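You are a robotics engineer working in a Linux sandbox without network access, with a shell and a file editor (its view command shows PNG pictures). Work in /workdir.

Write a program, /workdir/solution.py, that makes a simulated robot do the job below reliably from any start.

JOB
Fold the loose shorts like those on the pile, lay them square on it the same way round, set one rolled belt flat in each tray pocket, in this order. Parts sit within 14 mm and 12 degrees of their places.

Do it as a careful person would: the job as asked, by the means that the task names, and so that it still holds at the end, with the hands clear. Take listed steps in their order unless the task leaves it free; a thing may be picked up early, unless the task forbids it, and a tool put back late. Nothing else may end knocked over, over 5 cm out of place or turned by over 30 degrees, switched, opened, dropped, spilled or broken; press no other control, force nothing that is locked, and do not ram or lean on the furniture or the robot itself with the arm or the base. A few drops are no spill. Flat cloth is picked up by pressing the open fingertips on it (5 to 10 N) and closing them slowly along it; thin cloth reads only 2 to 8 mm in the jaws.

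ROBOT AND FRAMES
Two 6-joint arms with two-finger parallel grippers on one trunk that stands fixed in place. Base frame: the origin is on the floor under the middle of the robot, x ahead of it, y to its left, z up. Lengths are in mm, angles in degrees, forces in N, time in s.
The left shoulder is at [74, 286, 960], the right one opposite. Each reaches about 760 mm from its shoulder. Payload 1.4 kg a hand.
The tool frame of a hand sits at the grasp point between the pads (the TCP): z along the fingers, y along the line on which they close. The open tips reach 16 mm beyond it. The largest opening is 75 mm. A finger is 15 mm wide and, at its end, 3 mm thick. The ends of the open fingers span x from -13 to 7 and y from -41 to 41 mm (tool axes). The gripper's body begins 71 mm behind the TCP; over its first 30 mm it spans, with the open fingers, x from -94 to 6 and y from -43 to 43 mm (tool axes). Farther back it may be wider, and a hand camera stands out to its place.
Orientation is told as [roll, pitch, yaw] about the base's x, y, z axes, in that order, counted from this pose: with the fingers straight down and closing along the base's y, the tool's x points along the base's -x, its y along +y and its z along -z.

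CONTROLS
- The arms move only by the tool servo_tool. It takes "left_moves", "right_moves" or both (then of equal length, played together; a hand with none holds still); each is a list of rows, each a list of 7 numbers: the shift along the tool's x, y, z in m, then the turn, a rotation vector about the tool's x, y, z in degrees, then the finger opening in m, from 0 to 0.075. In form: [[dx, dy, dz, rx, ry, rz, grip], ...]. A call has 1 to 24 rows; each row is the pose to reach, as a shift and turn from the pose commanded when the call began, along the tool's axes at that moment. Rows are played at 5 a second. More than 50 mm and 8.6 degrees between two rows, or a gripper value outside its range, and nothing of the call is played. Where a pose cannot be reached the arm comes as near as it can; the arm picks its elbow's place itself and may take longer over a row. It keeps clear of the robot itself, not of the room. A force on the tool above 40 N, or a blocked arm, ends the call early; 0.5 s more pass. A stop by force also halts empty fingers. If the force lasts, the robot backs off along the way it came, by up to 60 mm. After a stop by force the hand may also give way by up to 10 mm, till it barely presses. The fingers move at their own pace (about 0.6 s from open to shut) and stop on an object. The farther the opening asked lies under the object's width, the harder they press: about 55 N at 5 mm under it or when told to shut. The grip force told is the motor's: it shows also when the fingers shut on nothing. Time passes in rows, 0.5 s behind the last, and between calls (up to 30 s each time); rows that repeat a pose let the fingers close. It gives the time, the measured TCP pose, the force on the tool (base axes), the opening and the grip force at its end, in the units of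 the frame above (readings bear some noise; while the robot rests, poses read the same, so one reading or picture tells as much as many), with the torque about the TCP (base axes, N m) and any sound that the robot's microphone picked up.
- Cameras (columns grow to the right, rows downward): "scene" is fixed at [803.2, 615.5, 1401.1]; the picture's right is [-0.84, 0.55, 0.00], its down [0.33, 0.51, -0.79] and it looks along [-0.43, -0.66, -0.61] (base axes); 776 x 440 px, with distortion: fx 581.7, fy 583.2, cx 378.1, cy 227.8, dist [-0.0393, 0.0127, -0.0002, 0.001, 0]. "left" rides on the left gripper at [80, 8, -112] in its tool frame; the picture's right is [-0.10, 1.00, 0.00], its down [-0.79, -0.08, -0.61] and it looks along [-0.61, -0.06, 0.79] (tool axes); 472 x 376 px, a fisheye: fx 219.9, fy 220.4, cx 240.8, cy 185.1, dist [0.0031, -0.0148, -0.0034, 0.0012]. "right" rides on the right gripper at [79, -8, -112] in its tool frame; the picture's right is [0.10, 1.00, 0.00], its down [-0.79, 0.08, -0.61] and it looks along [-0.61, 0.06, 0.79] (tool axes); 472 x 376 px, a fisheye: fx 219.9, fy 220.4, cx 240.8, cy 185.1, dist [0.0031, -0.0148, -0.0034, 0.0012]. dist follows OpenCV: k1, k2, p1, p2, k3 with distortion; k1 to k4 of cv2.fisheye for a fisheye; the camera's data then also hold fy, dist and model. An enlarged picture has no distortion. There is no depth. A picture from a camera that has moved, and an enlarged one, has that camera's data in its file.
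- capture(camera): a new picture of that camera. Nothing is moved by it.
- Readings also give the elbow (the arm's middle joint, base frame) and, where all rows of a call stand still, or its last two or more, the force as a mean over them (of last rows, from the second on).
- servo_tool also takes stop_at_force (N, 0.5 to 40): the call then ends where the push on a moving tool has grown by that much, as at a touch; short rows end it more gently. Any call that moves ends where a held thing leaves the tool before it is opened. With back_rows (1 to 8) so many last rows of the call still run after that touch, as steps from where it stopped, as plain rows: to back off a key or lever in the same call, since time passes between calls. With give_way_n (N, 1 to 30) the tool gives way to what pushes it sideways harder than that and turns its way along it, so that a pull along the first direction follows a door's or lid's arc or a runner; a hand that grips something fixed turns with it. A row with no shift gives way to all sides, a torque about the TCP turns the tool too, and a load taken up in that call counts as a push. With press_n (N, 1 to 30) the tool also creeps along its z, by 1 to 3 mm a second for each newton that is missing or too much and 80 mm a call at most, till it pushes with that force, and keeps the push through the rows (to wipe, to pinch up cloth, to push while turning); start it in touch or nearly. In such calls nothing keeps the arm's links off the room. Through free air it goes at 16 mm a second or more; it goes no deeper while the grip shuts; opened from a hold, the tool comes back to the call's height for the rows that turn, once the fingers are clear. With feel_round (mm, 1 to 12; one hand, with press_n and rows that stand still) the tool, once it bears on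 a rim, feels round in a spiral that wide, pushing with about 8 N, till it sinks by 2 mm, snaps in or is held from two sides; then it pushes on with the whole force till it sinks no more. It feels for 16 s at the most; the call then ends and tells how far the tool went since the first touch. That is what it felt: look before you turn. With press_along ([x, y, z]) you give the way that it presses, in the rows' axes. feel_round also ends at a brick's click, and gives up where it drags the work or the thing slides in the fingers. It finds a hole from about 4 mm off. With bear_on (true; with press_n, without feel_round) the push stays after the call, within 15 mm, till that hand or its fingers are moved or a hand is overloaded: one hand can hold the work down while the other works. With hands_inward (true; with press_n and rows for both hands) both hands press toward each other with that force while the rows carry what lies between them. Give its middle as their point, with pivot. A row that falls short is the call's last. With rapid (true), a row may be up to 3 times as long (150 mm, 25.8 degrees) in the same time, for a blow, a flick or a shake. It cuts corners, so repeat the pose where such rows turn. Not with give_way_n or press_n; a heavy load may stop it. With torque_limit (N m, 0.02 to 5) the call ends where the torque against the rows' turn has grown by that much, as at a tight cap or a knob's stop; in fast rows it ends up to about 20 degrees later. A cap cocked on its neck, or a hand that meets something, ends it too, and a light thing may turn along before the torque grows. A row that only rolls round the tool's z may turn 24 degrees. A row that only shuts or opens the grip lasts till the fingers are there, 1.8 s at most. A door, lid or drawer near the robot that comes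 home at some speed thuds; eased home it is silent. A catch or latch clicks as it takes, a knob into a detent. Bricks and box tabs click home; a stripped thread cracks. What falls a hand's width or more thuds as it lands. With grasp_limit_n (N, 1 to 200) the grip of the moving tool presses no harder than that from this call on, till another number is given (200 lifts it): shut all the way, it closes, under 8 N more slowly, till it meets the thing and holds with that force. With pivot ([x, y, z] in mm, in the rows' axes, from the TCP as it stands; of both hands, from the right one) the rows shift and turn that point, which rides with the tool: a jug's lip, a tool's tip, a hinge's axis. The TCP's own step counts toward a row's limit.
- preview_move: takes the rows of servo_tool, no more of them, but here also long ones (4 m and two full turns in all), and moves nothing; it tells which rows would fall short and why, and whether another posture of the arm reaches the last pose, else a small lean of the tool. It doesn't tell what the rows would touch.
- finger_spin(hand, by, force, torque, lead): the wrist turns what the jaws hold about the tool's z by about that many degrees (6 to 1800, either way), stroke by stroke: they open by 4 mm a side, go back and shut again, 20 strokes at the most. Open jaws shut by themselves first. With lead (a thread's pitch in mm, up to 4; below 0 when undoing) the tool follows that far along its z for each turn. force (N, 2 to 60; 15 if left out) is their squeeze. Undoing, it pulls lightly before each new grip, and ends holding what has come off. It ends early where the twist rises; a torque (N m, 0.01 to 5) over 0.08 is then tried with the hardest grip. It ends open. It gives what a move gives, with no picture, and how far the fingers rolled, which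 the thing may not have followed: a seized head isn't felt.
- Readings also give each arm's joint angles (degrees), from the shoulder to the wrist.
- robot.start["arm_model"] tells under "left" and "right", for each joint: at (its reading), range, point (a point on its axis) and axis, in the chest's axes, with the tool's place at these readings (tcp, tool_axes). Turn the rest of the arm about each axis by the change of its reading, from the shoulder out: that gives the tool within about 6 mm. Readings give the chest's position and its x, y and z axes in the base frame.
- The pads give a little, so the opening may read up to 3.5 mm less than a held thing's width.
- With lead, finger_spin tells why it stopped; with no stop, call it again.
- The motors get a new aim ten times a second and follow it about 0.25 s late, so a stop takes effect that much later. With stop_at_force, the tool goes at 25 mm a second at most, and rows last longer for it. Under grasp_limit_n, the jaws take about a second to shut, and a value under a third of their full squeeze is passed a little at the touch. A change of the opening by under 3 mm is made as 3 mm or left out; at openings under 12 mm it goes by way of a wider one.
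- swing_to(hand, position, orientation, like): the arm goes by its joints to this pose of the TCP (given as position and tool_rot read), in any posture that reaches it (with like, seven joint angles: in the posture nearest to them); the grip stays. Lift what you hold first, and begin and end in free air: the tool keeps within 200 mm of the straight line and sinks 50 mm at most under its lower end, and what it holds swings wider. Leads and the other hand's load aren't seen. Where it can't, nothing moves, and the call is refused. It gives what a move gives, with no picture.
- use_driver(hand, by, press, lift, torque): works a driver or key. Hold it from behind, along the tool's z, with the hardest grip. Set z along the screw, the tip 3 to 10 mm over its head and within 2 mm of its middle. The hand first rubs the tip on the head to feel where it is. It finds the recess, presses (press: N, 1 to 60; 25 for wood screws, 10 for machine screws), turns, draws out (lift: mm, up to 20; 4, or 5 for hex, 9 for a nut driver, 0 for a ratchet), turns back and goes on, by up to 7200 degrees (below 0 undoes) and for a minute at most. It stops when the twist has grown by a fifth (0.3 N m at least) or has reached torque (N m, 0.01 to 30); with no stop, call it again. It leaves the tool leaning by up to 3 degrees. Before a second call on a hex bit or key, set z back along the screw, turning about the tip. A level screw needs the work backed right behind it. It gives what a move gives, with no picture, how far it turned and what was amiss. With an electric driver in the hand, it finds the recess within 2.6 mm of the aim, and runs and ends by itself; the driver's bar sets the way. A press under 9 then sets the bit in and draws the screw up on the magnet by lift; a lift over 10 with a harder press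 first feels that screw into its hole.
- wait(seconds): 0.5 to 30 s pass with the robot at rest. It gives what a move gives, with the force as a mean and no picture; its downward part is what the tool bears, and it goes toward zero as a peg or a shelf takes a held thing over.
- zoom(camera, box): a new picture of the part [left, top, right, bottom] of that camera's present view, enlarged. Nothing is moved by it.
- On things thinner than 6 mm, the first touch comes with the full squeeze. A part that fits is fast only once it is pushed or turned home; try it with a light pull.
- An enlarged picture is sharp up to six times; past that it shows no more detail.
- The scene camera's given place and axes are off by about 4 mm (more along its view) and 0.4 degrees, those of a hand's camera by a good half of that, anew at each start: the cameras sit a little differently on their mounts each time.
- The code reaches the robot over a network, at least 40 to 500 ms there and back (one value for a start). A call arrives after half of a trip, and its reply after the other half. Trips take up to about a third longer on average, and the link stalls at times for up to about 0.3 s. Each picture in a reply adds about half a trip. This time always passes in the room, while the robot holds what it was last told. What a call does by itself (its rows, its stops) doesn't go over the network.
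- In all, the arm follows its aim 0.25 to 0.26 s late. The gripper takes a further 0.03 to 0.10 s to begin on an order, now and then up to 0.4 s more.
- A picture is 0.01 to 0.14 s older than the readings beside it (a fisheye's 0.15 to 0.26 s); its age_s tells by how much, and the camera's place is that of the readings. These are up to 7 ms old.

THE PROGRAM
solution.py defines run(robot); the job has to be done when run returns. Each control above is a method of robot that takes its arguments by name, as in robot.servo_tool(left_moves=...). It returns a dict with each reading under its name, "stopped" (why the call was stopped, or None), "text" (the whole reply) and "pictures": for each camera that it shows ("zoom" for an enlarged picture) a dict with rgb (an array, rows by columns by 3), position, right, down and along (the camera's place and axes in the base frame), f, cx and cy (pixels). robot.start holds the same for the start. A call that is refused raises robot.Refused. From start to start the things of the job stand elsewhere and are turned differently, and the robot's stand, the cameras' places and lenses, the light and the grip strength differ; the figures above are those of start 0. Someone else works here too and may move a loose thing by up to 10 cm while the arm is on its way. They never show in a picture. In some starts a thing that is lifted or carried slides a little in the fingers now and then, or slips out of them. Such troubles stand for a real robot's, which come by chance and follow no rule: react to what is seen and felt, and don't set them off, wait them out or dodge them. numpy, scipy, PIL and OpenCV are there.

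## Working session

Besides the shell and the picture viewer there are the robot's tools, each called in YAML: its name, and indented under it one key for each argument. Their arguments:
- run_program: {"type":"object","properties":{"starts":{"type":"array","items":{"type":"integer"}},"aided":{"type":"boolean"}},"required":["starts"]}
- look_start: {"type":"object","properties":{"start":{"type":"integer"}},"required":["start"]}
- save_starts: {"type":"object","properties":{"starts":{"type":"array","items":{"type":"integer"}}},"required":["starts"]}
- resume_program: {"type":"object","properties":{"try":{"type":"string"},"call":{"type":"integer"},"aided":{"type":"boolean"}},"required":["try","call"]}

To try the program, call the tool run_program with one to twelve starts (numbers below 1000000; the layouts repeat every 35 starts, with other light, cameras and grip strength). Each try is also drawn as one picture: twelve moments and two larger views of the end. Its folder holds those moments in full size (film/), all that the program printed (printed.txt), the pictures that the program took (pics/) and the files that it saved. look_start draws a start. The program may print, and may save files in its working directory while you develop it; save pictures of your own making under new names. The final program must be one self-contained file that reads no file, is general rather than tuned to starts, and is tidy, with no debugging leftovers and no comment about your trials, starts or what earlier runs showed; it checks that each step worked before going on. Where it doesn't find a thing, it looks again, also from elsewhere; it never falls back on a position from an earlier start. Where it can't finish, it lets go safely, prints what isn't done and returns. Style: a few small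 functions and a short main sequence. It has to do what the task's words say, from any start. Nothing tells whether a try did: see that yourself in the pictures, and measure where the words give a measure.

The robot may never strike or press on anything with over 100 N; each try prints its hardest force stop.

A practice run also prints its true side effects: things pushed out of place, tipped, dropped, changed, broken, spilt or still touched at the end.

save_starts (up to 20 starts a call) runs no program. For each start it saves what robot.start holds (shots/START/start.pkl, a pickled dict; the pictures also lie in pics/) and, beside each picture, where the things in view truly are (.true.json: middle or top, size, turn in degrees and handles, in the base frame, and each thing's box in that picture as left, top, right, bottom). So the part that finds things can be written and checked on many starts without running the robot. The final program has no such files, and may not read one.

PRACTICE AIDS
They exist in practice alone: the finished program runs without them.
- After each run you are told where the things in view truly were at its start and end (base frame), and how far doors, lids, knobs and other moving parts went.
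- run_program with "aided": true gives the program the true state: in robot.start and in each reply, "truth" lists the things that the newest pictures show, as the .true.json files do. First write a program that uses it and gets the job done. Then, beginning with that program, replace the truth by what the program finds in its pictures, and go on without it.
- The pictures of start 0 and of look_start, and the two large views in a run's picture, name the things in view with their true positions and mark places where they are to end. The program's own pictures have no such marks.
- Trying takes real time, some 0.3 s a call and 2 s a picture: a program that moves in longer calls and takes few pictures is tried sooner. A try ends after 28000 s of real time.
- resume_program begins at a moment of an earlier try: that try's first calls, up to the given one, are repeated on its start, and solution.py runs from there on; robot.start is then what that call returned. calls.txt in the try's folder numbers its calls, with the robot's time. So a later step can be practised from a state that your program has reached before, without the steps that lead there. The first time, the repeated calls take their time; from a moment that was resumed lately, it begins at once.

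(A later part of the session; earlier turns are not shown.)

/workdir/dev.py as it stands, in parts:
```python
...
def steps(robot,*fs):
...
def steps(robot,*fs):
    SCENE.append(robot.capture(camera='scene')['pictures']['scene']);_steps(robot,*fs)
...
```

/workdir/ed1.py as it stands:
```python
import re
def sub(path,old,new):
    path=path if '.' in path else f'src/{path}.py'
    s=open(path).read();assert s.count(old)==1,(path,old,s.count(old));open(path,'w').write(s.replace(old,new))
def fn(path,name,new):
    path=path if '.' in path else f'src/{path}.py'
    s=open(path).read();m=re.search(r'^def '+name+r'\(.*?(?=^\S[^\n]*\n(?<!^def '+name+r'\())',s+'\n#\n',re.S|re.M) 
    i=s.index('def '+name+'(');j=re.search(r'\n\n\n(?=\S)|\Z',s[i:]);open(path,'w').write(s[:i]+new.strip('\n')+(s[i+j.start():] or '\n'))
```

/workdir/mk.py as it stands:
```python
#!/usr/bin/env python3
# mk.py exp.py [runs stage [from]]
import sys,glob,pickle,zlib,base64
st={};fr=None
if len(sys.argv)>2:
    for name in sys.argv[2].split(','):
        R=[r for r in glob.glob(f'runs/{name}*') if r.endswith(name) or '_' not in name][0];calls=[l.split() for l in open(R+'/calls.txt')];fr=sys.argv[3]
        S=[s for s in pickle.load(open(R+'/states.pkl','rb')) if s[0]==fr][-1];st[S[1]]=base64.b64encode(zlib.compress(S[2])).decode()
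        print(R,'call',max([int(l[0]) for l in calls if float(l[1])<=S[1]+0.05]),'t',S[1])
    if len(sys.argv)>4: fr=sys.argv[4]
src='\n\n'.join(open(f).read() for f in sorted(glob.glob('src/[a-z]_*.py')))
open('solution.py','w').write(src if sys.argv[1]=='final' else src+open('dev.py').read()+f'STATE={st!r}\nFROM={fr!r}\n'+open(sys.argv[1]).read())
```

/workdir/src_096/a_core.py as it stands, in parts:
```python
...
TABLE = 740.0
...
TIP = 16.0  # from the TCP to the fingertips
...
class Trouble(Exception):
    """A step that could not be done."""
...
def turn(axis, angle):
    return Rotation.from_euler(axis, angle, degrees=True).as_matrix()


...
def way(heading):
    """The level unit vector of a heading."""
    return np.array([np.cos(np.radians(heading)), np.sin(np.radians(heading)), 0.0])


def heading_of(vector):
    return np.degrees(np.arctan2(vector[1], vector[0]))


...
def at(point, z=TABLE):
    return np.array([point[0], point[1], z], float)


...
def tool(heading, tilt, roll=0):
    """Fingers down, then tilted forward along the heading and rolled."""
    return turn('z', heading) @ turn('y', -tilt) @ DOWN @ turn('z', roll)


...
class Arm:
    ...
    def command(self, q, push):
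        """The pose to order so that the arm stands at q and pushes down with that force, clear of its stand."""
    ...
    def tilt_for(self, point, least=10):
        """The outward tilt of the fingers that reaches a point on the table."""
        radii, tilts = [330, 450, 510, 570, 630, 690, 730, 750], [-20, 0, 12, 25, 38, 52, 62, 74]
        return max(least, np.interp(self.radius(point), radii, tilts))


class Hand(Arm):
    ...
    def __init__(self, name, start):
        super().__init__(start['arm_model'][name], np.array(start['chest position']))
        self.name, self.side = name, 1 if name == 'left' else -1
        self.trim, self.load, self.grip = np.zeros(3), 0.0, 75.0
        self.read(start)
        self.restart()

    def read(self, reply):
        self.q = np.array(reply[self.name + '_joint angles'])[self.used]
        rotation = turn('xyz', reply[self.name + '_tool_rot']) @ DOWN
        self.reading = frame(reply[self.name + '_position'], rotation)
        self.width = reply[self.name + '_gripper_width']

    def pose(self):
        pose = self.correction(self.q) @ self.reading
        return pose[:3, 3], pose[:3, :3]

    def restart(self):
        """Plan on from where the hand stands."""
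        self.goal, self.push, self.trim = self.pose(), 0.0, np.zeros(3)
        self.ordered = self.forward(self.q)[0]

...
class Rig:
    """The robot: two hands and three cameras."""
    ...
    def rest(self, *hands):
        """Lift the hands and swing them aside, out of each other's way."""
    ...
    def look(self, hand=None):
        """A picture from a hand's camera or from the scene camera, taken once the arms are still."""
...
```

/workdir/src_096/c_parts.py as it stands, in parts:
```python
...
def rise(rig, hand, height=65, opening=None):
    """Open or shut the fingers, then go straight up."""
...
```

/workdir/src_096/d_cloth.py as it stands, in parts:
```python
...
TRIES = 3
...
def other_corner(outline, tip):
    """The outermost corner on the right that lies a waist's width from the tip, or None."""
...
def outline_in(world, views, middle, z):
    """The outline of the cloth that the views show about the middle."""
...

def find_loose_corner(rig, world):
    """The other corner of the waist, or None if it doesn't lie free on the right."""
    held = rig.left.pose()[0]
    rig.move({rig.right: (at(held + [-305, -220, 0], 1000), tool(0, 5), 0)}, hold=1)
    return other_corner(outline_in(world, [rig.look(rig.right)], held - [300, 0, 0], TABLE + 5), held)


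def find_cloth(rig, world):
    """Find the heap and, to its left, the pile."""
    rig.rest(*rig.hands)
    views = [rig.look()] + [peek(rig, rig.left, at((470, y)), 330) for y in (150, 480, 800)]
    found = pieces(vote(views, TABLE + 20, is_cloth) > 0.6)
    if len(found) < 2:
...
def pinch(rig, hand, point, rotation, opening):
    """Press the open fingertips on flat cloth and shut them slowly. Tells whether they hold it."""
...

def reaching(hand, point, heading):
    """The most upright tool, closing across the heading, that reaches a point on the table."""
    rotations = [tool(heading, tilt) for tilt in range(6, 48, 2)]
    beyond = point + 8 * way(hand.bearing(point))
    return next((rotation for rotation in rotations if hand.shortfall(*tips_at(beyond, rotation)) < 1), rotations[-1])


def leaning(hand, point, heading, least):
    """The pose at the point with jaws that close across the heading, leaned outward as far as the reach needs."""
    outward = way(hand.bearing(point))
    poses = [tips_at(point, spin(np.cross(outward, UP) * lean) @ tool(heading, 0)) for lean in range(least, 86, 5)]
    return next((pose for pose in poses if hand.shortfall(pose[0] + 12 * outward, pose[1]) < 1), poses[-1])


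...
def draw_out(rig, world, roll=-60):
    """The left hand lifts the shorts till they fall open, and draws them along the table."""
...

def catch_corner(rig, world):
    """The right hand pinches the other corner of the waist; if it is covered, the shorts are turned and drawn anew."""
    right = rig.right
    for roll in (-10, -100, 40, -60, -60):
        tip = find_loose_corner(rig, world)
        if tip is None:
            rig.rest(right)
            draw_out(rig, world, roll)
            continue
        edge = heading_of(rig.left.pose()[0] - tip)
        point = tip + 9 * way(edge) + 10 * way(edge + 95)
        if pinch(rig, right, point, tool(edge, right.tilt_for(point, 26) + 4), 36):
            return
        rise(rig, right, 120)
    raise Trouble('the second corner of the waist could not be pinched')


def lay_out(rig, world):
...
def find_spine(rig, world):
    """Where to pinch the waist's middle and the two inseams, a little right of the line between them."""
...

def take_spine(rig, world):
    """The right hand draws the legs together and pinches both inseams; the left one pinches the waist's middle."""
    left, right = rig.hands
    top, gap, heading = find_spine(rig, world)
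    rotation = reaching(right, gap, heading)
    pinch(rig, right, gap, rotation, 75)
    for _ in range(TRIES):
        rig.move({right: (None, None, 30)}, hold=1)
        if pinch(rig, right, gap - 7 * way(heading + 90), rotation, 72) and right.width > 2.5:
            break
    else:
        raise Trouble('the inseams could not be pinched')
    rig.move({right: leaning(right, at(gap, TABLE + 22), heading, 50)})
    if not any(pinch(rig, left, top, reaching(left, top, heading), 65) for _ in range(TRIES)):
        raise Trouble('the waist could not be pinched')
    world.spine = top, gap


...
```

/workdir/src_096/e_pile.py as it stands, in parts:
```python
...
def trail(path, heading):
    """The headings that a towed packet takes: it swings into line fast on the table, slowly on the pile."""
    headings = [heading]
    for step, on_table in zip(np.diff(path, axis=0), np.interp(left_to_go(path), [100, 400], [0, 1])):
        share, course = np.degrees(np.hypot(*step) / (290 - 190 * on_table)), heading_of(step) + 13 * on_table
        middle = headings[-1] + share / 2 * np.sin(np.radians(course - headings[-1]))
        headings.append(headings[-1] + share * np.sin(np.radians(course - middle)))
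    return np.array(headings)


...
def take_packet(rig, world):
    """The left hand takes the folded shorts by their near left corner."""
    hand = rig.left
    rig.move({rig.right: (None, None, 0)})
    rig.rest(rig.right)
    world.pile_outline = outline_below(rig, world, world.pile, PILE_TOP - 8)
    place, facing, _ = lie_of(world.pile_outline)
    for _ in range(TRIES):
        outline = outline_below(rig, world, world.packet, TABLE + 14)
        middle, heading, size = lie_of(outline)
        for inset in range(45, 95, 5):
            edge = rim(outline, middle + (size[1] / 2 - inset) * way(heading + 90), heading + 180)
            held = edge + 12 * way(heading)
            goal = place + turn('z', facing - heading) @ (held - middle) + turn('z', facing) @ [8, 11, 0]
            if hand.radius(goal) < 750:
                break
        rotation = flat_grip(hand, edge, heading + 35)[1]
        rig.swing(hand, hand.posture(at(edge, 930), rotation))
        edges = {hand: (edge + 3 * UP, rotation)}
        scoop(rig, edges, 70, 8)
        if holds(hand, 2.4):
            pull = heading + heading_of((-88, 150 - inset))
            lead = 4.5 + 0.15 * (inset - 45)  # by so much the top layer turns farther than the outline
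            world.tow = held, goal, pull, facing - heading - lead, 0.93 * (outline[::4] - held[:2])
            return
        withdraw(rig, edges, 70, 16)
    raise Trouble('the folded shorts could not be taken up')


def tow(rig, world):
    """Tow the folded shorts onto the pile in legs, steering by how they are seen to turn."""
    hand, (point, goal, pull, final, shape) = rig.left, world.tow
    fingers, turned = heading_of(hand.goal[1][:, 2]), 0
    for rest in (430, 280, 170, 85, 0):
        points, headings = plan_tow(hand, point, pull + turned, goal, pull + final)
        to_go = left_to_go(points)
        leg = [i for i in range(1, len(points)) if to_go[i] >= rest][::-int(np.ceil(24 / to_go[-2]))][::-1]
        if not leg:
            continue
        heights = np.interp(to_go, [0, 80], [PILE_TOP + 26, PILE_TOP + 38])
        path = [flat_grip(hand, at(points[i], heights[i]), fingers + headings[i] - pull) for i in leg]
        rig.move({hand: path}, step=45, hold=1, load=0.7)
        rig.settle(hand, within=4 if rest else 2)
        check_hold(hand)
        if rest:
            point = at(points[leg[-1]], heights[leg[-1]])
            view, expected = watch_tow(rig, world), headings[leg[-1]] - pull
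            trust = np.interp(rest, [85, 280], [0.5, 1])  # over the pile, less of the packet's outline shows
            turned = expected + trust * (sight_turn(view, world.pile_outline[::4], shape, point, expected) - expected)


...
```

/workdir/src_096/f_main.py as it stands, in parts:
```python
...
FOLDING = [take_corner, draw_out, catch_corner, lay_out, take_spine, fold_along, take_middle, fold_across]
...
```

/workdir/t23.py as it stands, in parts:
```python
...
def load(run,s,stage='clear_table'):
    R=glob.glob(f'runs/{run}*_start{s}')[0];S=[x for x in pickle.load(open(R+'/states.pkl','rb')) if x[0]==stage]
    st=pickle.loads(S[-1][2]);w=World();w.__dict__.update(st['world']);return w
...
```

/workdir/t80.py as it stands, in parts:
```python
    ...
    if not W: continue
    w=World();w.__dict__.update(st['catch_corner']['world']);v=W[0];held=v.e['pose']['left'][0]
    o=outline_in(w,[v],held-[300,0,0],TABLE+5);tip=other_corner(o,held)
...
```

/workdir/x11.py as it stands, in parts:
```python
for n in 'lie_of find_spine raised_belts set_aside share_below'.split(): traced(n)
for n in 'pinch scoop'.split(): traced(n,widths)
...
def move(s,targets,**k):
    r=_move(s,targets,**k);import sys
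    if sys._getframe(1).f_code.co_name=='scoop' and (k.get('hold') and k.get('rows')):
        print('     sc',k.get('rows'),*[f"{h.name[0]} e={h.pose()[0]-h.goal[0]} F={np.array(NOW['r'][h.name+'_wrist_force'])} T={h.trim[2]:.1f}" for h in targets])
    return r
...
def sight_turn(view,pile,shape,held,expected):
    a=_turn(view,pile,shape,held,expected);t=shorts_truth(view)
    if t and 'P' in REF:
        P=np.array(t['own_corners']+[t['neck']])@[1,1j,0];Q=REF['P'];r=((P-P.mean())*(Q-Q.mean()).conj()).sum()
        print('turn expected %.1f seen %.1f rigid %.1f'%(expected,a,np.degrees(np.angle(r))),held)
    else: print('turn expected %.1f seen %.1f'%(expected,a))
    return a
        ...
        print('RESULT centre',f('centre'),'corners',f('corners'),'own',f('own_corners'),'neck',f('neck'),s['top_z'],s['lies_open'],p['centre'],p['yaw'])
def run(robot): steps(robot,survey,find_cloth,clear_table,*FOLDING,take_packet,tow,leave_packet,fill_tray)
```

```bash
cd /workdir; cat > ed6.py <<'EOF'
exec(open('ed1.py').read())
sub('e_pile',"(290 - 190 * on_table)","(200 - 100 * on_table)")
sub('e_pile',"""            trust = np.interp(rest, [85, 280], [0.5, 1])  # over the pile, less of the packet's outline shows
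            turned = expected + trust * (sight_turn(view, world.pile_outline[::4], shape, point, expected) - expected)""",
"""            turned = 0.25 * expected + 0.75 * sight_turn(view, world.pile_outline[::4], shape, point, expected)""")
sub('e_pile',"[8, 11, 0]","[4, 10, 0]")
sub('e_pile',"lead = 4.5 + 0.15 * (inset - 45)  # by so much the top layer turns farther than the outline",
 "lead = 0.35 * (inset - 45)  # held farther from its corner, the packet turns farther than it seems to")
fn('d_cloth','find_loose_corner','''
def find_loose_corner(rig, world):
    """The other corner of the waist if it shows on the right, and how far inward it lies uncovered."""
    held = rig.left.pose()[0]
    rig.move({rig.right: (at(held + [-305, -220, 0], 1000), tool(0, 5), 0)}, hold=1)
    outline = outline_in(world, [rig.look(rig.right)], held - [300, 0, 0], TABLE + 5)
    tip = other_corner(outline, held)
    if tip is None:
        return None, 0
    along, across = ((outline - tip[:2]) @ turn('z', heading_of(held - tip))[:2, :2]).T
    return tip, across[abs(along + 22) < 8].min(initial=100)
''')
fn('d_cloth','catch_corner','''
def catch_corner(rig, world):
    """The right hand pinches the other corner of the waist; if it is covered, the shorts are turned and drawn anew."""
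    right = rig.right
    for roll in (-100, -15, -120, 20, -60, -100, -60):
        tip, free = find_loose_corner(rig, world)
        if free < 32:
            rig.rest(right)
            draw_out(rig, world, roll if tip is None else max(roll, -25))
            continue
        edge = heading_of(rig.left.pose()[0] - tip)
        point = tip + 9 * way(edge) + min(10, free - 30) * way(edge + 95)
        if pinch(rig, right, point, tool(edge, right.tilt_for(point, 26) + 4), 36):
            return
        rise(rig, right, 120)
    raise Trouble('the second corner of the waist could not be pinched')
''')
fn('d_cloth','take_spine','''
def take_spine(rig, world):
    """The right hand draws the legs together and pinches both inseams; the left one pinches the waist's middle."""
    left, right = rig.hands
    top, gap, heading = find_spine(rig, world)
    rotation = reaching(right, gap, heading)
    pinch(rig, right, gap, rotation, 75)
    rig.move({right: (None, None, 30)}, hold=1)
    pinch_through(rig, right, gap - 7 * way(heading + 90), rotation, 72, 2.5)
    rig.move({right: leaning(right, at(gap, TABLE + 22), heading, 50)})
    pinch_through(rig, left, top, reaching(left, top, heading), 65, 4)
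    world.spine = top, gap
''')
sub('d_cloth','def reaching(hand, point, heading):','''def pinch_through(rig, hand, point, rotation, opening, least):
    """Pinch again till the jaws read thick enough to hold all layers."""
    for _ in range(TRIES):
        if pinch(rig, hand, point, rotation, opening) and hand.width > least:
            return
        rig.move({hand: (None, None, 30)}, hold=1)
    raise Trouble('not all layers of the shorts could be pinched')


def reaching(hand, point, heading):''')
EOF
python3 ed6.py; sed -i "s/set_aside share_below'/set_aside share_below find_loose_corner'/" x11.py
```

```text
(no output)
```

save_starts:
  starts: [221]

```text
shots/221: start.pkl, pics/000_scene.true.json, pics/000_right.true.json, pics/000_left.true.json
```

```bash
cd /workdir; python3 - <<'EOF'
import pickle
d=pickle.load(open('shots/221/start.pkl','rb'));m={k:d[k] for k in ('arm_model','chest position')}
s=open('x11.py').read()
s=s[:s.index('def run(robot)')]+f'''MODEL={m!r}
def narrow(rig,world):
    find_loose_corner(rig,world);rig.rest(rig.right);draw_out(rig,world,-115)
def run(robot):
    if robot.start['time_s']==0: return steps(robot,survey,find_cloth,clear_table,*FOLDING[:2],narrow,*FOLDING[2:],take_packet,tow,leave_packet,fill_tray)
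    class R:
        start={{**robot.start,**MODEL}};Refused=robot.Refused
        def __getattr__(s,n): return getattr(robot,n)
    rig=Rig(R());h=rig.left;P=builtins.print;P('widths',h.width,rig.right.width);rig.wood['left']=np.zeros(3)
    rig.look(h);p,rot=h.pose();tips=p+TIP*rot[:,2];h.errors[14]=TABLE+16-tips[2];h.grip=0;h.restart();h.ordered=h.command(h.q,0)
    for i in range(3):
        rig.move({{h:(None,None,30)}},hold=1);pinch(rig,h,tips,rot,65);P('again',h.width);rig.look(h)
'''
open('x16.py','w').write(s)
EOF
./mk.py x16.py; python3 -c "import solution"
```

```text
(no output)
```

run_program:
  starts: [189,151,152,153,156,158,160,162,163,164,167,168]
  aided: true

```text
start 189: the program ran to its end; ended at 951 s after 619 calls; force stops 1, the hardest at 40 N; side effects: none; picture: runs/099_start189/film.png
truly, at the start (base frame, mm): blue work shorts middle [492.0, 488.0, 773.0], its own corners (two of the hem, then the upper outer ends) [[444.0, 482.0, 741.0], [493.0, 378.0, 741.0], [598.0, 406.0, 747.0], [576.0, 529.0, 742.0]], the middle of its top edge [544.0, 431.0, 741.0], 18% lying open; orange tray middle [658.0, 125.0, 751.0], turned -70.0 degrees; rolled belt middle [300.0, 254.0, 758.0], turned 9.0 degrees; rolled belt middle [263.0, -30.0, 758.0], turned 149.0 degrees; rolled belt middle [369.0, 88.0, 758.0], turned -110.0 degrees; rolled belt middle [509.0, -71.0, 758.0], turned -16.0 degrees; clip body middle [270.0, -160.0, 759.0], turned -86.0 degrees; clip body middle [355.0, -164.0, 759.0], turned -97.0 degrees; clip body middle [440.0, -168.0, 759.0], turned -81.0 degrees; lot tag middle [515.0, -160.0, 759.0], turned -82.0 degrees
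truly, at the end (base frame, mm): blue work shorts middle [419.0, 941.0, 787.0], its own corners (two of the hem, then the upper outer ends) [[541.0, 827.0, 751.0], [443.0, 773.0, 776.0], [488.0, 838.0, 811.0], [574.0, 937.0, 772.0]], the middle of its top edge [536.0, 1000.0, 801.0], 30% lying open; orange tray middle [651.0, 124.0, 751.0], turned -69.0 degrees; rolled belt middle [676.0, 172.0, 762.0], turned -12.0 degrees; rolled belt middle [631.0, 78.0, 762.0], turned 139.0 degrees; rolled belt middle [606.0, 146.0, 762.0], turned -118.0 degrees; rolled belt middle [699.0, 103.0, 762.0], turned -10.0 degrees; looped wire rope middle [280.0, -465.0, 759.0], turned -90.0 degrees; rope rest middle [280.0, -450.0, 747.0], turned -90.0 degrees; leaflet middle [694.0, -464.0, 873.0], turned -91.0 degrees; clip body middle [355.0, -164.0, 759.0], turned -97.0 degrees; clip saddle middle [360.0, -730.0, 744.0], turned -85.0 degrees; clip body middle [440.0, -168.0, 759.0], turned -81.0 degrees; clip body middle [270.0, -160.0, 759.0], turned -86.0 degrees; clip saddle middle [445.0, -730.0, 744.0], turned -93.0 degrees; clip saddle middle [275.0, -730.0, 744.0], turned -96.0 degrees

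start 151: the program ran to its end; ended at 862 s after 536 calls; force stops 0; side effects: none; picture: runs/099_start151/film.png
truly, at the start (base frame, mm): blue work shorts middle [479.0, 314.0, 773.0], its own corners (two of the hem, then the upper outer ends) [[432.0, 324.0, 741.0], [443.0, 210.0, 741.0], [551.0, 201.0, 747.0], [572.0, 325.0, 742.0]], the middle of its top edge [509.0, 242.0, 741.0], 18% lying open; orange tray middle [674.0, 34.0, 751.0], turned 38.0 degrees; rolled belt middle [409.0, -151.0, 758.0], turned 107.0 degrees; rolled belt middle [336.0, -44.0, 758.0], turned 172.0 degrees; rolled belt middle [543.0, -214.0, 758.0], turned -138.0 degrees; rolled belt middle [355.0, -257.0, 758.0], turned 41.0 degrees; clip body middle [320.0, -360.0, 759.0], turned -86.0 degrees; looped wire rope middle [330.0, -665.0, 759.0], turned -90.0 degrees; clip body middle [405.0, -364.0, 759.0], turned -97.0 degrees; rope rest middle [330.0, -650.0, 747.0], turned -90.0 degrees; clip body middle [490.0, -368.0, 759.0], turned -81.0 degrees; lot tag middle [565.0, -360.0, 759.0], turned -82.0 degrees
truly, at the end (base frame, mm): blue work shorts middle [464.0, 690.0, 783.0], its own corners (two of the hem, then the upper outer ends) [[574.0, 558.0, 793.0], [562.0, 525.0, 784.0], [594.0, 683.0, 811.0], [598.0, 680.0, 781.0]], the middle of its top edge [561.0, 844.0, 774.0], 30% lying open; orange tray middle [669.0, 32.0, 751.0], turned 37.0 degrees; rolled belt middle [675.0, 84.0, 762.0], turned 115.0 degrees; rolled belt middle [660.0, -20.0, 762.0], turned 152.0 degrees; rolled belt middle [715.0, 23.0, 762.0], turned -122.0 degrees; rolled belt middle [616.0, 39.0, 762.0], turned 71.0 degrees; clip body middle [405.0, -364.0,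 759.0], turned -97.0 degrees; clip body middle [320.0, -360.0, 759.0], turned -86.0 degrees; clip body middle [490.0, -368.0, 759.0], turned -81.0 degrees; looped wire rope middle [330.0, -665.0, 759.0], turned -90.0 degrees; lot tag middle [565.0, -360.0, 759.0], turned -82.0 degrees; folded work shorts middle [478.0, 658.0, 764.0], turned -81.0 degrees; rope rest middle [330.0, -650.0, 747.0], turned -90.0 degrees; folded work shorts middle [474.0, 650.0, 748.0], turned -84.0 degrees

start 152: the program ran to its end; ended at 785 s after 512 calls; force stops 0; side effects: none; picture: runs/099_start152/film.png
truly, at the start (base frame, mm): blue work shorts middle [535.0, 284.0, 773.0], its own corners (two of the hem, then the upper outer ends) [[490.0, 301.0, 741.0], [485.0, 187.0, 741.0], [592.0, 163.0, 747.0], [629.0, 282.0, 742.0]], the middle of its top edge [555.0, 210.0, 741.0], 18% lying open; orange tray middle [747.0, -97.0, 751.0], turned -113.0 degrees; rolled belt middle [395.0, -151.0, 758.0], turned -91.0 degrees; rolled belt middle [405.0, -302.0, 758.0], turned 138.0 degrees; rolled belt middle [400.0, 39.0, 758.0], turned 73.0 degrees; rolled belt middle [551.0, -195.0, 758.0], turned 5.0 degrees; clip body middle [370.0, -410.0, 759.0], turned -86.0 degrees; clip body middle [455.0, -414.0, 759.0], turned -97.0 degrees; clip body middle [540.0, -418.0, 759.0], turned -81.0 degrees; lot tag middle [615.0, -410.0, 759.0], turned -82.0 degrees
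truly, at the end (base frame, mm): blue work shorts middle [550.0, 688.0, 783.0], its own corners (two of the hem, then the upper outer ends) [[668.0, 548.0, 780.0], [642.0, 518.0, 773.0], [666.0, 675.0, 821.0], [677.0, 663.0, 789.0]], the middle of its top edge [666.0, 822.0, 778.0], 30% lying open; orange tray middle [742.0, -91.0, 751.0], turned -110.0 degrees; rolled belt middle [722.0, -38.0, 762.0], turned -81.0 degrees; rolled belt middle [694.0, -111.0, 762.0], turned 167.0 degrees; rolled belt middle [764.0, -137.0, 762.0], turned 54.0 degrees; rolled belt middle [788.0, -69.0, 762.0], turned 23.0 degrees; clip body middle [370.0, -410.0, 759.0], turned -86.0 degrees; clip body middle [455.0, -414.0, 759.0], turned -97.0 degrees; clip body middle [540.0, -418.0, 759.0], turned -81.0 degrees; looped wire rope middle [380.0, -715.0, 759.0], turned -90.0 degrees; lot tag middle [615.0, -410.0, 759.0], turned -82.0 degrees; rope rest middle [380.0, -700.0, 747.0], turned -90.0 degrees; folded work shorts middle [556.0, 660.0, 764.0], turned -88.0 degrees

start 153: the program ran to its end; ended at 788 s after 540 calls; force stops 0; side effects: none; picture: runs/099_start153/film.png
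truly, at the start (base frame, mm): blue work shorts middle [450.0, 246.0, 773.0], its own corners (two of the hem, then the upper outer ends) [[408.0, 271.0, 741.0], [383.0, 159.0, 741.0], [483.0, 116.0, 747.0], [542.0, 228.0, 742.0]], the middle of its top edge [456.0, 169.0, 741.0], 18% lying open; orange tray middle [579.0, -93.0, 751.0], turned 10.0 degrees; rolled belt middle [419.0, -195.0, 758.0], turned -61.0 degrees; rolled belt middle [395.0, -308.0, 758.0], turned -45.0 degrees; rolled belt middle [378.0, 27.0, 758.0], turned 177.0 degrees; rolled belt middle [521.0, -307.0, 758.0], turned -119.0 degrees; clip body middle [370.0, -410.0, 759.0], turned -86.0 degrees; clip body middle [455.0, -414.0, 759.0], turned -97.0 degrees; clip body middle [540.0, -418.0, 759.0], turned -81.0 degrees
truly, at the end (base frame, mm): blue work shorts middle [621.0, 676.0, 784.0], its own corners (two of the hem, then the upper outer ends) [[719.0, 530.0, 786.0], [691.0, 493.0, 784.0], [752.0, 642.0, 813.0], [731.0, 649.0, 777.0]], the middle of its top edge [737.0, 816.0, 776.0], 30% lying open; orange tray middle [582.0, -89.0, 751.0], turned 10.0 degrees; rolled belt middle [626.0, -120.0, 762.0], turned -60.0 degrees; rolled belt middle [550.0, -133.0, 762.0], turned -25.0 degrees; rolled belt middle [542.0, -57.0, 762.0], turned 158.0 degrees; rolled belt middle [613.0, -46.0, 762.0], turned -94.0 degrees; clip body middle [370.0, -410.0, 759.0], turned -86.0 degrees; clip body middle [455.0, -414.0, 759.0], turned -97.0 degrees; clip body middle [540.0, -418.0, 759.0], turned -81.0 degrees; looped wire rope middle [380.0, -715.0, 759.0], turned -90.0 degrees; lot tag middle [615.0, -410.0, 759.0], turned -82.0 degrees; rope rest middle [380.0, -700.0, 747.0], turned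 -90.0 degrees

start 156: the program ran to its end; ended at 687 s after 511 calls; force stops 0; side effects: none; picture: runs/099_start156/film.png
truly, at the start (base frame, mm): blue work shorts middle [350.0, 335.0, 773.0], its own corners (two of the hem, then the upper outer ends) [[302.0, 328.0, 741.0], [354.0, 225.0, 741.0], [458.0, 255.0, 747.0], [433.0, 378.0, 742.0]], the middle of its top edge [404.0, 279.0, 741.0], 18% lying open; orange tray middle [613.0, -162.0, 751.0], turned -125.0 degrees; rolled belt middle [411.0, 159.0, 758.0], turned 180.0 degrees; rolled belt middle [405.0, -221.0, 758.0], turned -17.0 degrees; rolled belt middle [422.0, -103.0, 758.0], turned -2.0 degrees; rolled belt middle [358.0, 3.0, 758.0], turned -40.0 degrees; clip body middle [270.0, -310.0, 759.0], turned -86.0 degrees; clip body middle [355.0, -314.0, 759.0], turned -97.0 degrees; clip body middle [440.0, -318.0, 759.0], turned -81.0 degrees; lot tag middle [515.0, -310.0, 759.0], turned -82.0 degrees
truly, at the end (base frame, mm): blue work shorts middle [505.0, 710.0, 784.0], its own corners (two of the hem, then the upper outer ends) [[536.0, 524.0, 771.0], [502.0, 537.0, 785.0], [619.0, 643.0, 817.0], [610.0, 623.0, 785.0]], the middle of its top edge [672.0, 795.0, 769.0], 30% lying open; orange tray middle [613.0, -158.0, 751.0], turned -124.0 degrees; rolled belt middle [660.0, -152.0, 762.0], turned 141.0 degrees; rolled belt middle [563.0, -165.0, 762.0], turned -16.0 degrees; rolled belt middle [621.0, -210.0, 762.0], turned -24.0 degrees; rolled belt middle [600.0, -108.0, 762.0], turned -66.0 degrees; clip body middle [355.0, -314.0, 759.0], turned -97.0 degrees; clip body middle [440.0, -318.0, 759.0], turned -81.0 degrees; looped wire rope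 middle [280.0, -615.0, 759.0], turned -90.0 degrees; clip body middle [270.0, -310.0, 759.0], turned -86.0 degrees; lot tag middle [515.0, -310.0, 759.0], turned -82.0 degrees; rope rest middle [280.0, -600.0, 747.0], turned -90.0 degrees; folded work shorts middle [493.0, 676.0, 764.0], turned -113.0 degrees; leaflet middle [689.0, -600.0, 873.0], turned -90.0 degrees

start 158: the program ran to its end; ended at 262 s after 165 calls; force stops 0; side effects: none; picture: runs/099_start158/film.png
truly, at the start (base frame, mm): blue work shorts middle [365.0, 428.0, 773.0], its own corners (two of the hem, then the upper outer ends) [[317.0, 436.0, 741.0], [335.0, 323.0, 741.0], [444.0, 320.0, 747.0], [458.0, 445.0, 742.0]], the middle of its top edge [399.0, 359.0, 741.0], 18% lying open; orange tray middle [554.0, -72.0, 751.0], turned 17.0 degrees; rolled belt middle [393.0, -68.0, 758.0], turned -9.0 degrees; rolled belt middle [310.0, -4.0, 758.0], turned 97.0 degrees; rolled belt middle [228.0, -153.0, 758.0], turned 10.0 degrees; rolled belt middle [465.0, 175.0, 758.0], turned -117.0 degrees; clip body middle [305.0, -264.0, 759.0], turned -97.0 degrees; clip body middle [390.0, -268.0, 759.0], turned -81.0 degrees; clip body middle [220.0, -260.0, 759.0], turned -86.0 degrees; lot tag middle [465.0, -260.0, 759.0], turned -82.0 degrees
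truly, at the end (base frame, mm): blue work shorts middle [365.0, 428.0, 773.0], its own corners (two of the hem, then the upper outer ends) [[317.0, 436.0, 741.0], [335.0, 323.0, 741.0], [444.0, 320.0, 747.0], [458.0, 445.0, 742.0]], the middle of its top edge [399.0, 359.0, 741.0], 18% lying open; orange tray middle [554.0, -72.0, 751.0], turned 17.0 degrees; rolled belt middle [393.0, -68.0, 758.0], turned -9.0 degrees; rolled belt middle [310.0, -4.0, 758.0], turned 97.0 degrees; rolled belt middle [228.0, -153.0, 758.0], turned 10.0 degrees; rolled belt middle [465.0, 175.0, 758.0], turned -117.0 degrees; folded work shorts middle [412.0, 791.0, 764.0], turned -67.0 degrees; folded work shorts middle [402.0, 792.0, 748.0], turned -70.0 degrees; looped wire rope middle [230.0, -565.0, 759.0], turned -90.0 degrees; rope rest middle [230.0, -550.0, 747.0], turned -90.0 degrees; clip body middle [390.0, -268.0, 759.0], turned -81.0 degrees; clip body middle [305.0, -264.0, 759.0], turned -97.0 degrees; lot tag middle [465.0, -260.0, 759.0], turned -82.0 degrees; clip body middle [220.0, -260.0, 759.0], turned -86.0 degrees; leaflet middle [639.0, -550.0, 873.0], turned -90.0 degrees
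^
  File "solution.py", line 984, in clear_table
    raise Trouble('a belt could not be set aside')
<run_path>.Trouble: a belt could not be set aside

start 160: the program ran to its end; ended at 822 s after 550 calls; force stops 0; side effects: none; picture: runs/099_start160/film.png
truly, at the start (base frame, mm): blue work shorts middle [395.0, 304.0, 773.0], its own corners (two of the hem, then the upper outer ends) [[351.0, 324.0, 741.0], [338.0, 211.0, 741.0], [442.0, 178.0, 747.0], [489.0, 294.0, 742.0]], the middle of its top edge [410.0, 228.0, 741.0], 18% lying open; orange tray middle [659.0, -167.0, 751.0], turned 42.0 degrees; rolled belt middle [368.0, -118.0, 758.0], turned -26.0 degrees; rolled belt middle [354.0, 42.0, 758.0], turned 5.0 degrees; rolled belt middle [479.0, -50.0, 758.0], turned 61.0 degrees; rolled belt middle [502.0, -238.0, 758.0], turned -80.0 degrees; clip body middle [320.0, -360.0, 759.0], turned -86.0 degrees; clip body middle [405.0, -364.0, 759.0], turned -97.0 degrees; clip body middle [490.0, -368.0, 759.0], turned -81.0 degrees; lot tag middle [565.0, -360.0, 759.0], turned -82.0 degrees
truly, at the end (base frame, mm): blue work shorts middle [531.0, 693.0, 783.0], its own corners (two of the hem, then the upper outer ends) [[565.0, 529.0, 790.0], [525.0, 503.0, 785.0], [659.0, 624.0, 823.0], [649.0, 619.0, 791.0]], the middle of its top edge [696.0, 789.0, 769.0], 31% lying open; orange tray middle [657.0, -168.0, 751.0], turned 42.0 degrees; rolled belt middle [603.0, -164.0, 762.0], turned -43.0 degrees; rolled belt middle [657.0, -117.0, 762.0], turned -29.0 degrees; rolled belt middle [707.0, -170.0, 762.0], turned 41.0 degrees; rolled belt middle [651.0, -222.0, 762.0], turned -81.0 degrees; clip body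 middle [320.0, -360.0, 759.0], turned -86.0 degrees; clip body middle [405.0, -364.0, 759.0], turned -97.0 degrees; clip body middle [490.0, -368.0, 759.0], turned -81.0 degrees; looped wire rope middle [330.0, -665.0, 759.0], turned -90.0 degrees; rope rest middle [330.0, -650.0, 747.0], turned -90.0 degrees; lot tag middle [565.0, -360.0, 759.0], turned -82.0 degrees; folded work shorts middle [526.0, 652.0, 764.0], turned -108.0 degrees

start 162: the program ran to its end; ended at 727 s after 556 calls; force stops 0; side effects: none; picture: runs/099_start162/film.png
truly, at the start (base frame, mm): blue work shorts middle [482.0, 320.0, 773.0], its own corners (two of the hem, then the upper outer ends) [[436.0, 336.0, 741.0], [435.0, 221.0, 741.0], [541.0, 200.0, 747.0], [576.0, 320.0, 742.0]], the middle of its top edge [504.0, 246.0, 741.0], 18% lying open; orange tray middle [642.0, -19.0, 751.0], turned 121.0 degrees; rolled belt middle [483.0, 75.0, 758.0], turned -176.0 degrees; rolled belt middle [491.0, -180.0, 758.0], turned 99.0 degrees; rolled belt middle [252.0, 149.0, 758.0], turned 76.0 degrees; rolled belt middle [316.0, -206.0, 758.0], turned 19.0 degrees; clip body middle [270.0, -310.0, 759.0], turned -86.0 degrees; clip body middle [355.0, -314.0, 759.0], turned -97.0 degrees; looped wire rope middle [280.0, -615.0, 759.0], turned -90.0 degrees; rope rest middle [280.0, -600.0, 747.0], turned -90.0 degrees; clip body middle [440.0, -318.0, 759.0], turned -81.0 degrees; lot tag middle [515.0, -310.0, 759.0], turned -82.0 degrees
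truly, at the end (base frame, mm): blue work shorts middle [399.0, 761.0, 783.0], its own corners (two of the hem, then the upper outer ends) [[516.0, 624.0, 785.0], [494.0, 591.0, 776.0], [537.0, 756.0, 804.0], [521.0, 755.0, 781.0]], the middle of its top edge [494.0, 921.0, 785.0], 30% lying open; orange tray middle [638.0, -20.0, 751.0], turned 122.0 degrees; rolled belt middle [646.0, 32.0, 762.0], turned 171.0 degrees; rolled belt middle [626.0, -71.0, 762.0], turned 104.0 degrees; rolled belt middle [688.0, -29.0, 762.0], turned 30.0 degrees; rolled belt middle [585.0, -10.0, 762.0], turned 28.0 degrees; clip body middle [355.0, -314.0, 759.0], turned -97.0 degrees; clip body middle [440.0, -318.0, 759.0], turned -81.0 degrees; looped wire rope middle [280.0, -615.0, 759.0], turned -90.0 degrees; clip body middle [270.0, -310.0, 759.0], turned -86.0 degrees; lot tag middle [515.0, -310.0, 759.0], turned -82.0 degrees; rope rest middle [280.0, -600.0, 747.0], turned -90.0 degrees; folded work shorts middle [405.0, 736.0, 764.0], turned -78.0 degrees; folded work shorts middle [403.0, 730.0, 748.0], turned -80.0 degrees; leaflet middle [689.0, -600.0, 873.0], turned -90.0 degrees

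start 163: the program ran to its end; ended at 702 s after 505 calls; force stops 0; side effects: none; picture: runs/099_start163/film.png
truly, at the start (base frame, mm): blue work shorts middle [461.0, 229.0, 773.0], its own corners (two of the hem, then the upper outer ends) [[415.0, 243.0, 741.0], [417.0, 129.0, 741.0], [525.0, 111.0, 747.0], [555.0, 233.0, 742.0]], the middle of its top edge [486.0, 156.0, 741.0], 18% lying open; orange tray middle [632.0, -178.0, 751.0], turned 131.0 degrees; rolled belt middle [388.0, 63.0, 758.0], turned -10.0 degrees; rolled belt middle [355.0, -198.0, 758.0], turned 166.0 degrees; rolled belt middle [414.0, -71.0, 758.0], turned 4.0 degrees; rolled belt middle [459.0, -311.0, 758.0], turned 125.0 degrees; clip body middle [370.0, -410.0, 759.0], turned -86.0 degrees; clip body middle [455.0, -414.0, 759.0], turned -97.0 degrees; clip body middle [540.0, -418.0, 759.0], turned -81.0 degrees; lot tag middle [615.0, -410.0, 759.0], turned -82.0 degrees
truly, at the end (base frame, mm): blue work shorts middle [534.0, 602.0, 784.0], its own corners (two of the hem, then the upper outer ends) [[653.0, 459.0, 784.0], [580.0, 420.0, 784.0], [665.0, 576.0, 811.0], [660.0, 558.0, 800.0]], the middle of its top edge [661.0, 735.0, 771.0], 31% lying open; orange tray middle [634.0, -176.0, 751.0], turned 131.0 degrees; rolled belt middle [679.0, -180.0, 762.0], turned -46.0 degrees; rolled belt middle [581.0, -175.0, 762.0], turned 160.0 degrees; rolled belt middle [633.0, -125.0, 762.0], turned -12.0 degrees; rolled belt middle [628.0, -230.0, 762.0], turned 134.0 degrees; clip body middle [370.0, -410.0, 759.0], turned -86.0 degrees; clip body middle [455.0, -414.0, 759.0], turned -97.0 degrees; clip body middle [540.0, -418.0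, 759.0], turned -81.0 degrees; looped wire rope middle [380.0, -715.0, 759.0], turned -90.0 degrees; folded work shorts middle [549.0, 561.0, 764.0], turned -91.0 degrees; lot tag middle [615.0, -410.0, 759.0], turned -82.0 degrees; folded work shorts middle [541.0, 549.0, 748.0], turned -93.0 degrees; rope rest middle [380.0, -700.0, 747.0], turned -90.0 degrees

start 164: the program ran to its end; ended at 769 s after 563 calls; force stops 0; side effects: none; picture: runs/099_start164/film.png
truly, at the start (base frame, mm): blue work shorts middle [399.0, 269.0, 773.0], its own corners (two of the hem, then the upper outer ends) [[353.0, 285.0, 741.0], [352.0, 170.0, 741.0], [459.0, 149.0, 747.0], [493.0, 270.0, 742.0]], the middle of its top edge [421.0, 195.0, 741.0], 18% lying open; orange tray middle [601.0, 13.0, 751.0], turned 62.0 degrees; rolled belt middle [312.0, 94.0, 758.0], turned -58.0 degrees; rolled belt middle [395.0, -290.0, 758.0], turned -19.0 degrees; rolled belt middle [464.0, -196.0, 758.0], turned 99.0 degrees; rolled belt middle [337.0, -72.0, 758.0], turned 54.0 degrees; clip body middle [320.0, -360.0, 759.0], turned -86.0 degrees; clip body middle [405.0, -364.0, 759.0], turned -97.0 degrees; clip body middle [490.0, -368.0, 759.0], turned -81.0 degrees
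truly, at the end (base frame, mm): blue work shorts middle [524.0, 651.0, 783.0], its own corners (two of the hem, then the upper outer ends) [[655.0, 524.0, 785.0], [636.0, 491.0, 783.0], [655.0, 648.0, 799.0], [629.0, 643.0, 779.0]], the middle of its top edge [616.0, 812.0, 778.0], 30% lying open; orange tray middle [600.0, 11.0, 751.0], turned 62.0 degrees; rolled belt middle [647.0, 27.0, 762.0], turned -88.0 degrees; rolled belt middle [549.0, -2.0, 762.0], turned 2.0 degrees; rolled belt middle [589.0, 64.0, 762.0], turned 118.0 degrees; rolled belt middle [615.0, -39.0, 762.0], turned 37.0 degrees; clip body middle [320.0, -360.0, 759.0], turned -86.0 degrees; clip body middle [405.0, -364.0, 759.0], turned -97.0 degrees; clip body middle [490.0, -368.0, 759.0], turned -81.0 degrees; looped wire rope middle [330.0, -665.0, 759.0], turned -90.0 degrees; rope rest middle [330.0, -650.0, 747.0], turned -90.0 degrees; lot tag middle [565.0, -360.0, 759.0], turned -82.0 degrees; folded work shorts middle [544.0, 622.0, 764.0], turned -78.0 degrees; folded work shorts middle [542.0, 615.0, 748.0], turned -81.0 degrees

start 167: the program ran to its end; ended at 841 s after 558 calls; force stops 0; side effects: none; picture: runs/099_start167/film.png
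truly, at the start (base frame, mm): blue work shorts middle [439.0, 445.0, 773.0], its own corners (two of the hem, then the upper outer ends) [[391.0, 454.0, 741.0], [406.0, 340.0, 741.0], [515.0, 334.0, 747.0], [532.0, 458.0, 742.0]], the middle of its top edge [471.0, 374.0, 741.0], 18% lying open; orange tray middle [638.0, -7.0, 751.0], turned -34.0 degrees; rolled belt middle [449.0, 199.0, 758.0], turned -86.0 degrees; rolled belt middle [281.0, -120.0, 758.0], turned 133.0 degrees; rolled belt middle [395.0, 19.0, 758.0], turned -23.0 degrees; rolled belt middle [283.0, -32.0, 758.0], turned -89.0 degrees; looped wire rope middle [280.0, -515.0, 759.0], turned -90.0 degrees; rope rest middle [280.0, -500.0, 747.0], turned -90.0 degrees; clip body middle [270.0, -210.0, 759.0], turned -86.0 degrees; clip body middle [355.0, -214.0, 759.0], turned -97.0 degrees; clip body middle [440.0, -218.0, 759.0], turned -81.0 degrees; lot tag middle [515.0, -210.0, 759.0], turned -82.0 degrees; leaflet middle [689.0, -500.0, 873.0], turned -90.0 degrees; clip saddle middle [275.0, -780.0, 744.0], turned -96.0 degrees; clip saddle middle [360.0, -780.0, 744.0], turned -85.0 degrees
truly, at the end (base frame, mm): blue work shorts middle [487.0, 880.0, 784.0], its own corners (two of the hem, then the upper outer ends) [[602.0, 747.0, 769.0], [567.0, 703.0, 770.0], [608.0, 852.0, 824.0], [608.0, 857.0, 788.0]], the middle of its top edge [600.0, 1014.0, 775.0], 30% lying open; orange tray middle [635.0, -10.0, 751.0], turned -35.0 degrees; rolled belt middle [682.0, -1.0, 762.0], turned -112.0 degrees; rolled belt middle [584.0, -17.0, 762.0], turned 119.0 degrees; rolled belt middle [623.0, 40.0, 762.0], turned -38.0 degrees; rolled belt middle [643.0, -63.0, 762.0], turned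 -120.0 degrees; looped wire rope middle [280.0, -515.0, 759.0], turned -90.0 degrees; rope rest middle [280.0, -500.0, 747.0], turned -90.0 degrees; clip body middle [355.0, -214.0, 759.0], turned -97.0 degrees; clip body middle [440.0, -218.0, 759.0], turned -81.0 degrees; clip body middle [270.0, -210.0, 759.0], turned -86.0 degrees; lot tag middle [515.0, -210.0, 759.0], turned -82.0 degrees; leaflet middle [702.0, -510.0, 873.0], turned -93.0 degrees

start 168: the program ran to its end; ended at 790 s after 524 calls; force stops 0; side effects: none; picture: runs/099_start168/film.png
truly, at the start (base frame, mm): blue work shorts middle [367.0, 330.0, 773.0], its own corners (two of the hem, then the upper outer ends) [[319.0, 330.0, 741.0], [355.0, 221.0, 741.0], [462.0, 235.0, 747.0], [456.0, 361.0, 742.0]], the middle of its top edge [412.0, 267.0, 741.0], 18% lying open; orange tray middle [556.0, 72.0, 751.0], turned 130.0 degrees; rolled belt middle [382.0, 168.0, 758.0], turned -103.0 degrees; rolled belt middle [331.0, -210.0, 758.0], turned -50.0 degrees; rolled belt middle [300.0, 7.0, 758.0], turned -62.0 degrees; rolled belt middle [399.0, 31.0, 758.0], turned -167.0 degrees; clip body middle [270.0, -310.0, 759.0], turned -86.0 degrees; clip body middle [355.0, -314.0, 759.0], turned -97.0 degrees; clip body middle [440.0, -318.0, 759.0], turned -81.0 degrees; lot tag middle [515.0, -310.0, 759.0], turned -82.0 degrees
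truly, at the end (base frame, mm): blue work shorts middle [468.0, 686.0, 784.0], its own corners (two of the hem, then the upper outer ends) [[519.0, 528.0, 788.0], [485.0, 504.0, 783.0], [595.0, 617.0, 811.0], [607.0, 626.0, 795.0]], the middle of its top edge [630.0, 787.0, 791.0], 31% lying open; orange tray middle [557.0, 78.0, 751.0], turned 129.0 degrees; rolled belt middle [560.0, 126.0, 762.0], turned -118.0 degrees; rolled belt middle [551.0, 28.0, 762.0], turned -36.0 degrees; rolled belt middle [504.0, 85.0, 762.0], turned -75.0 degrees; rolled belt middle [606.0, 68.0, 762.0], turned -179.0 degrees; clip body middle [355.0, -314.0, 759.0], turned -97.0 degrees; clip body middle [440.0, -318.0, 759.0], turned -81.0 degrees; looped wire rope middle [280.0, -615.0, 759.0], turned -90.0 degrees; clip body middle [270.0, -310.0, 759.0], turned -86.0 degrees; lot tag middle [515.0, -310.0, 759.0], turned -82.0 degrees; rope rest middle [280.0, -600.0, 747.0], turned -90.0 degrees; folded work shorts middle [476.0, 665.0, 764.0], turned -96.0 degrees; leaflet middle [689.0, -600.0, 873.0], turned -90.0 degrees
```

resume_program:
  try: "097_start221"
  call: 279
  aided: true

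```text
start 221: the program ran to its end; ended at 496 s after 37 calls; force stops 0; side effects: work shorts is still touched; picture: runs/100_start221/film.png
truly, at the start (base frame, mm): blue work shorts middle [479.0, 314.0, 773.0], its own corners (two of the hem, then the upper outer ends) [[432.0, 324.0, 741.0], [443.0, 210.0, 741.0], [551.0, 201.0, 747.0], [572.0, 325.0, 742.0]], the middle of its top edge [509.0, 242.0, 741.0], 18% lying open; orange tray middle [674.0, 34.0, 751.0], turned 38.0 degrees; rolled belt middle [409.0, -151.0, 758.0], turned 107.0 degrees; rolled belt middle [336.0, -44.0, 758.0], turned 172.0 degrees; rolled belt middle [543.0, -214.0, 758.0], turned -138.0 degrees; rolled belt middle [355.0, -257.0, 758.0], turned 41.0 degrees; clip body middle [320.0, -360.0, 759.0], turned -86.0 degrees; looped wire rope middle [330.0, -665.0, 759.0], turned -90.0 degrees; clip body middle [405.0, -364.0, 759.0], turned -97.0 degrees; rope rest middle [330.0, -650.0, 747.0], turned -90.0 degrees; clip body middle [490.0, -368.0, 759.0], turned -81.0 degrees; lot tag middle [565.0, -360.0, 759.0], turned -82.0 degrees
truly, at the end (base frame, mm): blue work shorts middle [503.0, 123.0, 747.0], its own corners (two of the hem, then the upper outer ends) [[283.0, 366.0, 756.0], [285.0, -122.0, 750.0], [733.0, 18.0, 757.0], [736.0, 226.0, 752.0]], the middle of its top edge [706.0, 144.0, 748.0], 77% lying open; orange tray middle [678.0, -257.0, 751.0], turned 0.0 degrees; rolled belt middle [572.0, -473.0, 758.0], turned 65.0 degrees; rolled belt middle [520.0, -292.0, 758.0], turned 130.0 degrees; rolled belt middle [438.0, -282.0, 758.0], turned 36.0 degrees
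widths 6.1 6.5
again 7.9
again 5.4
again 7.9
```

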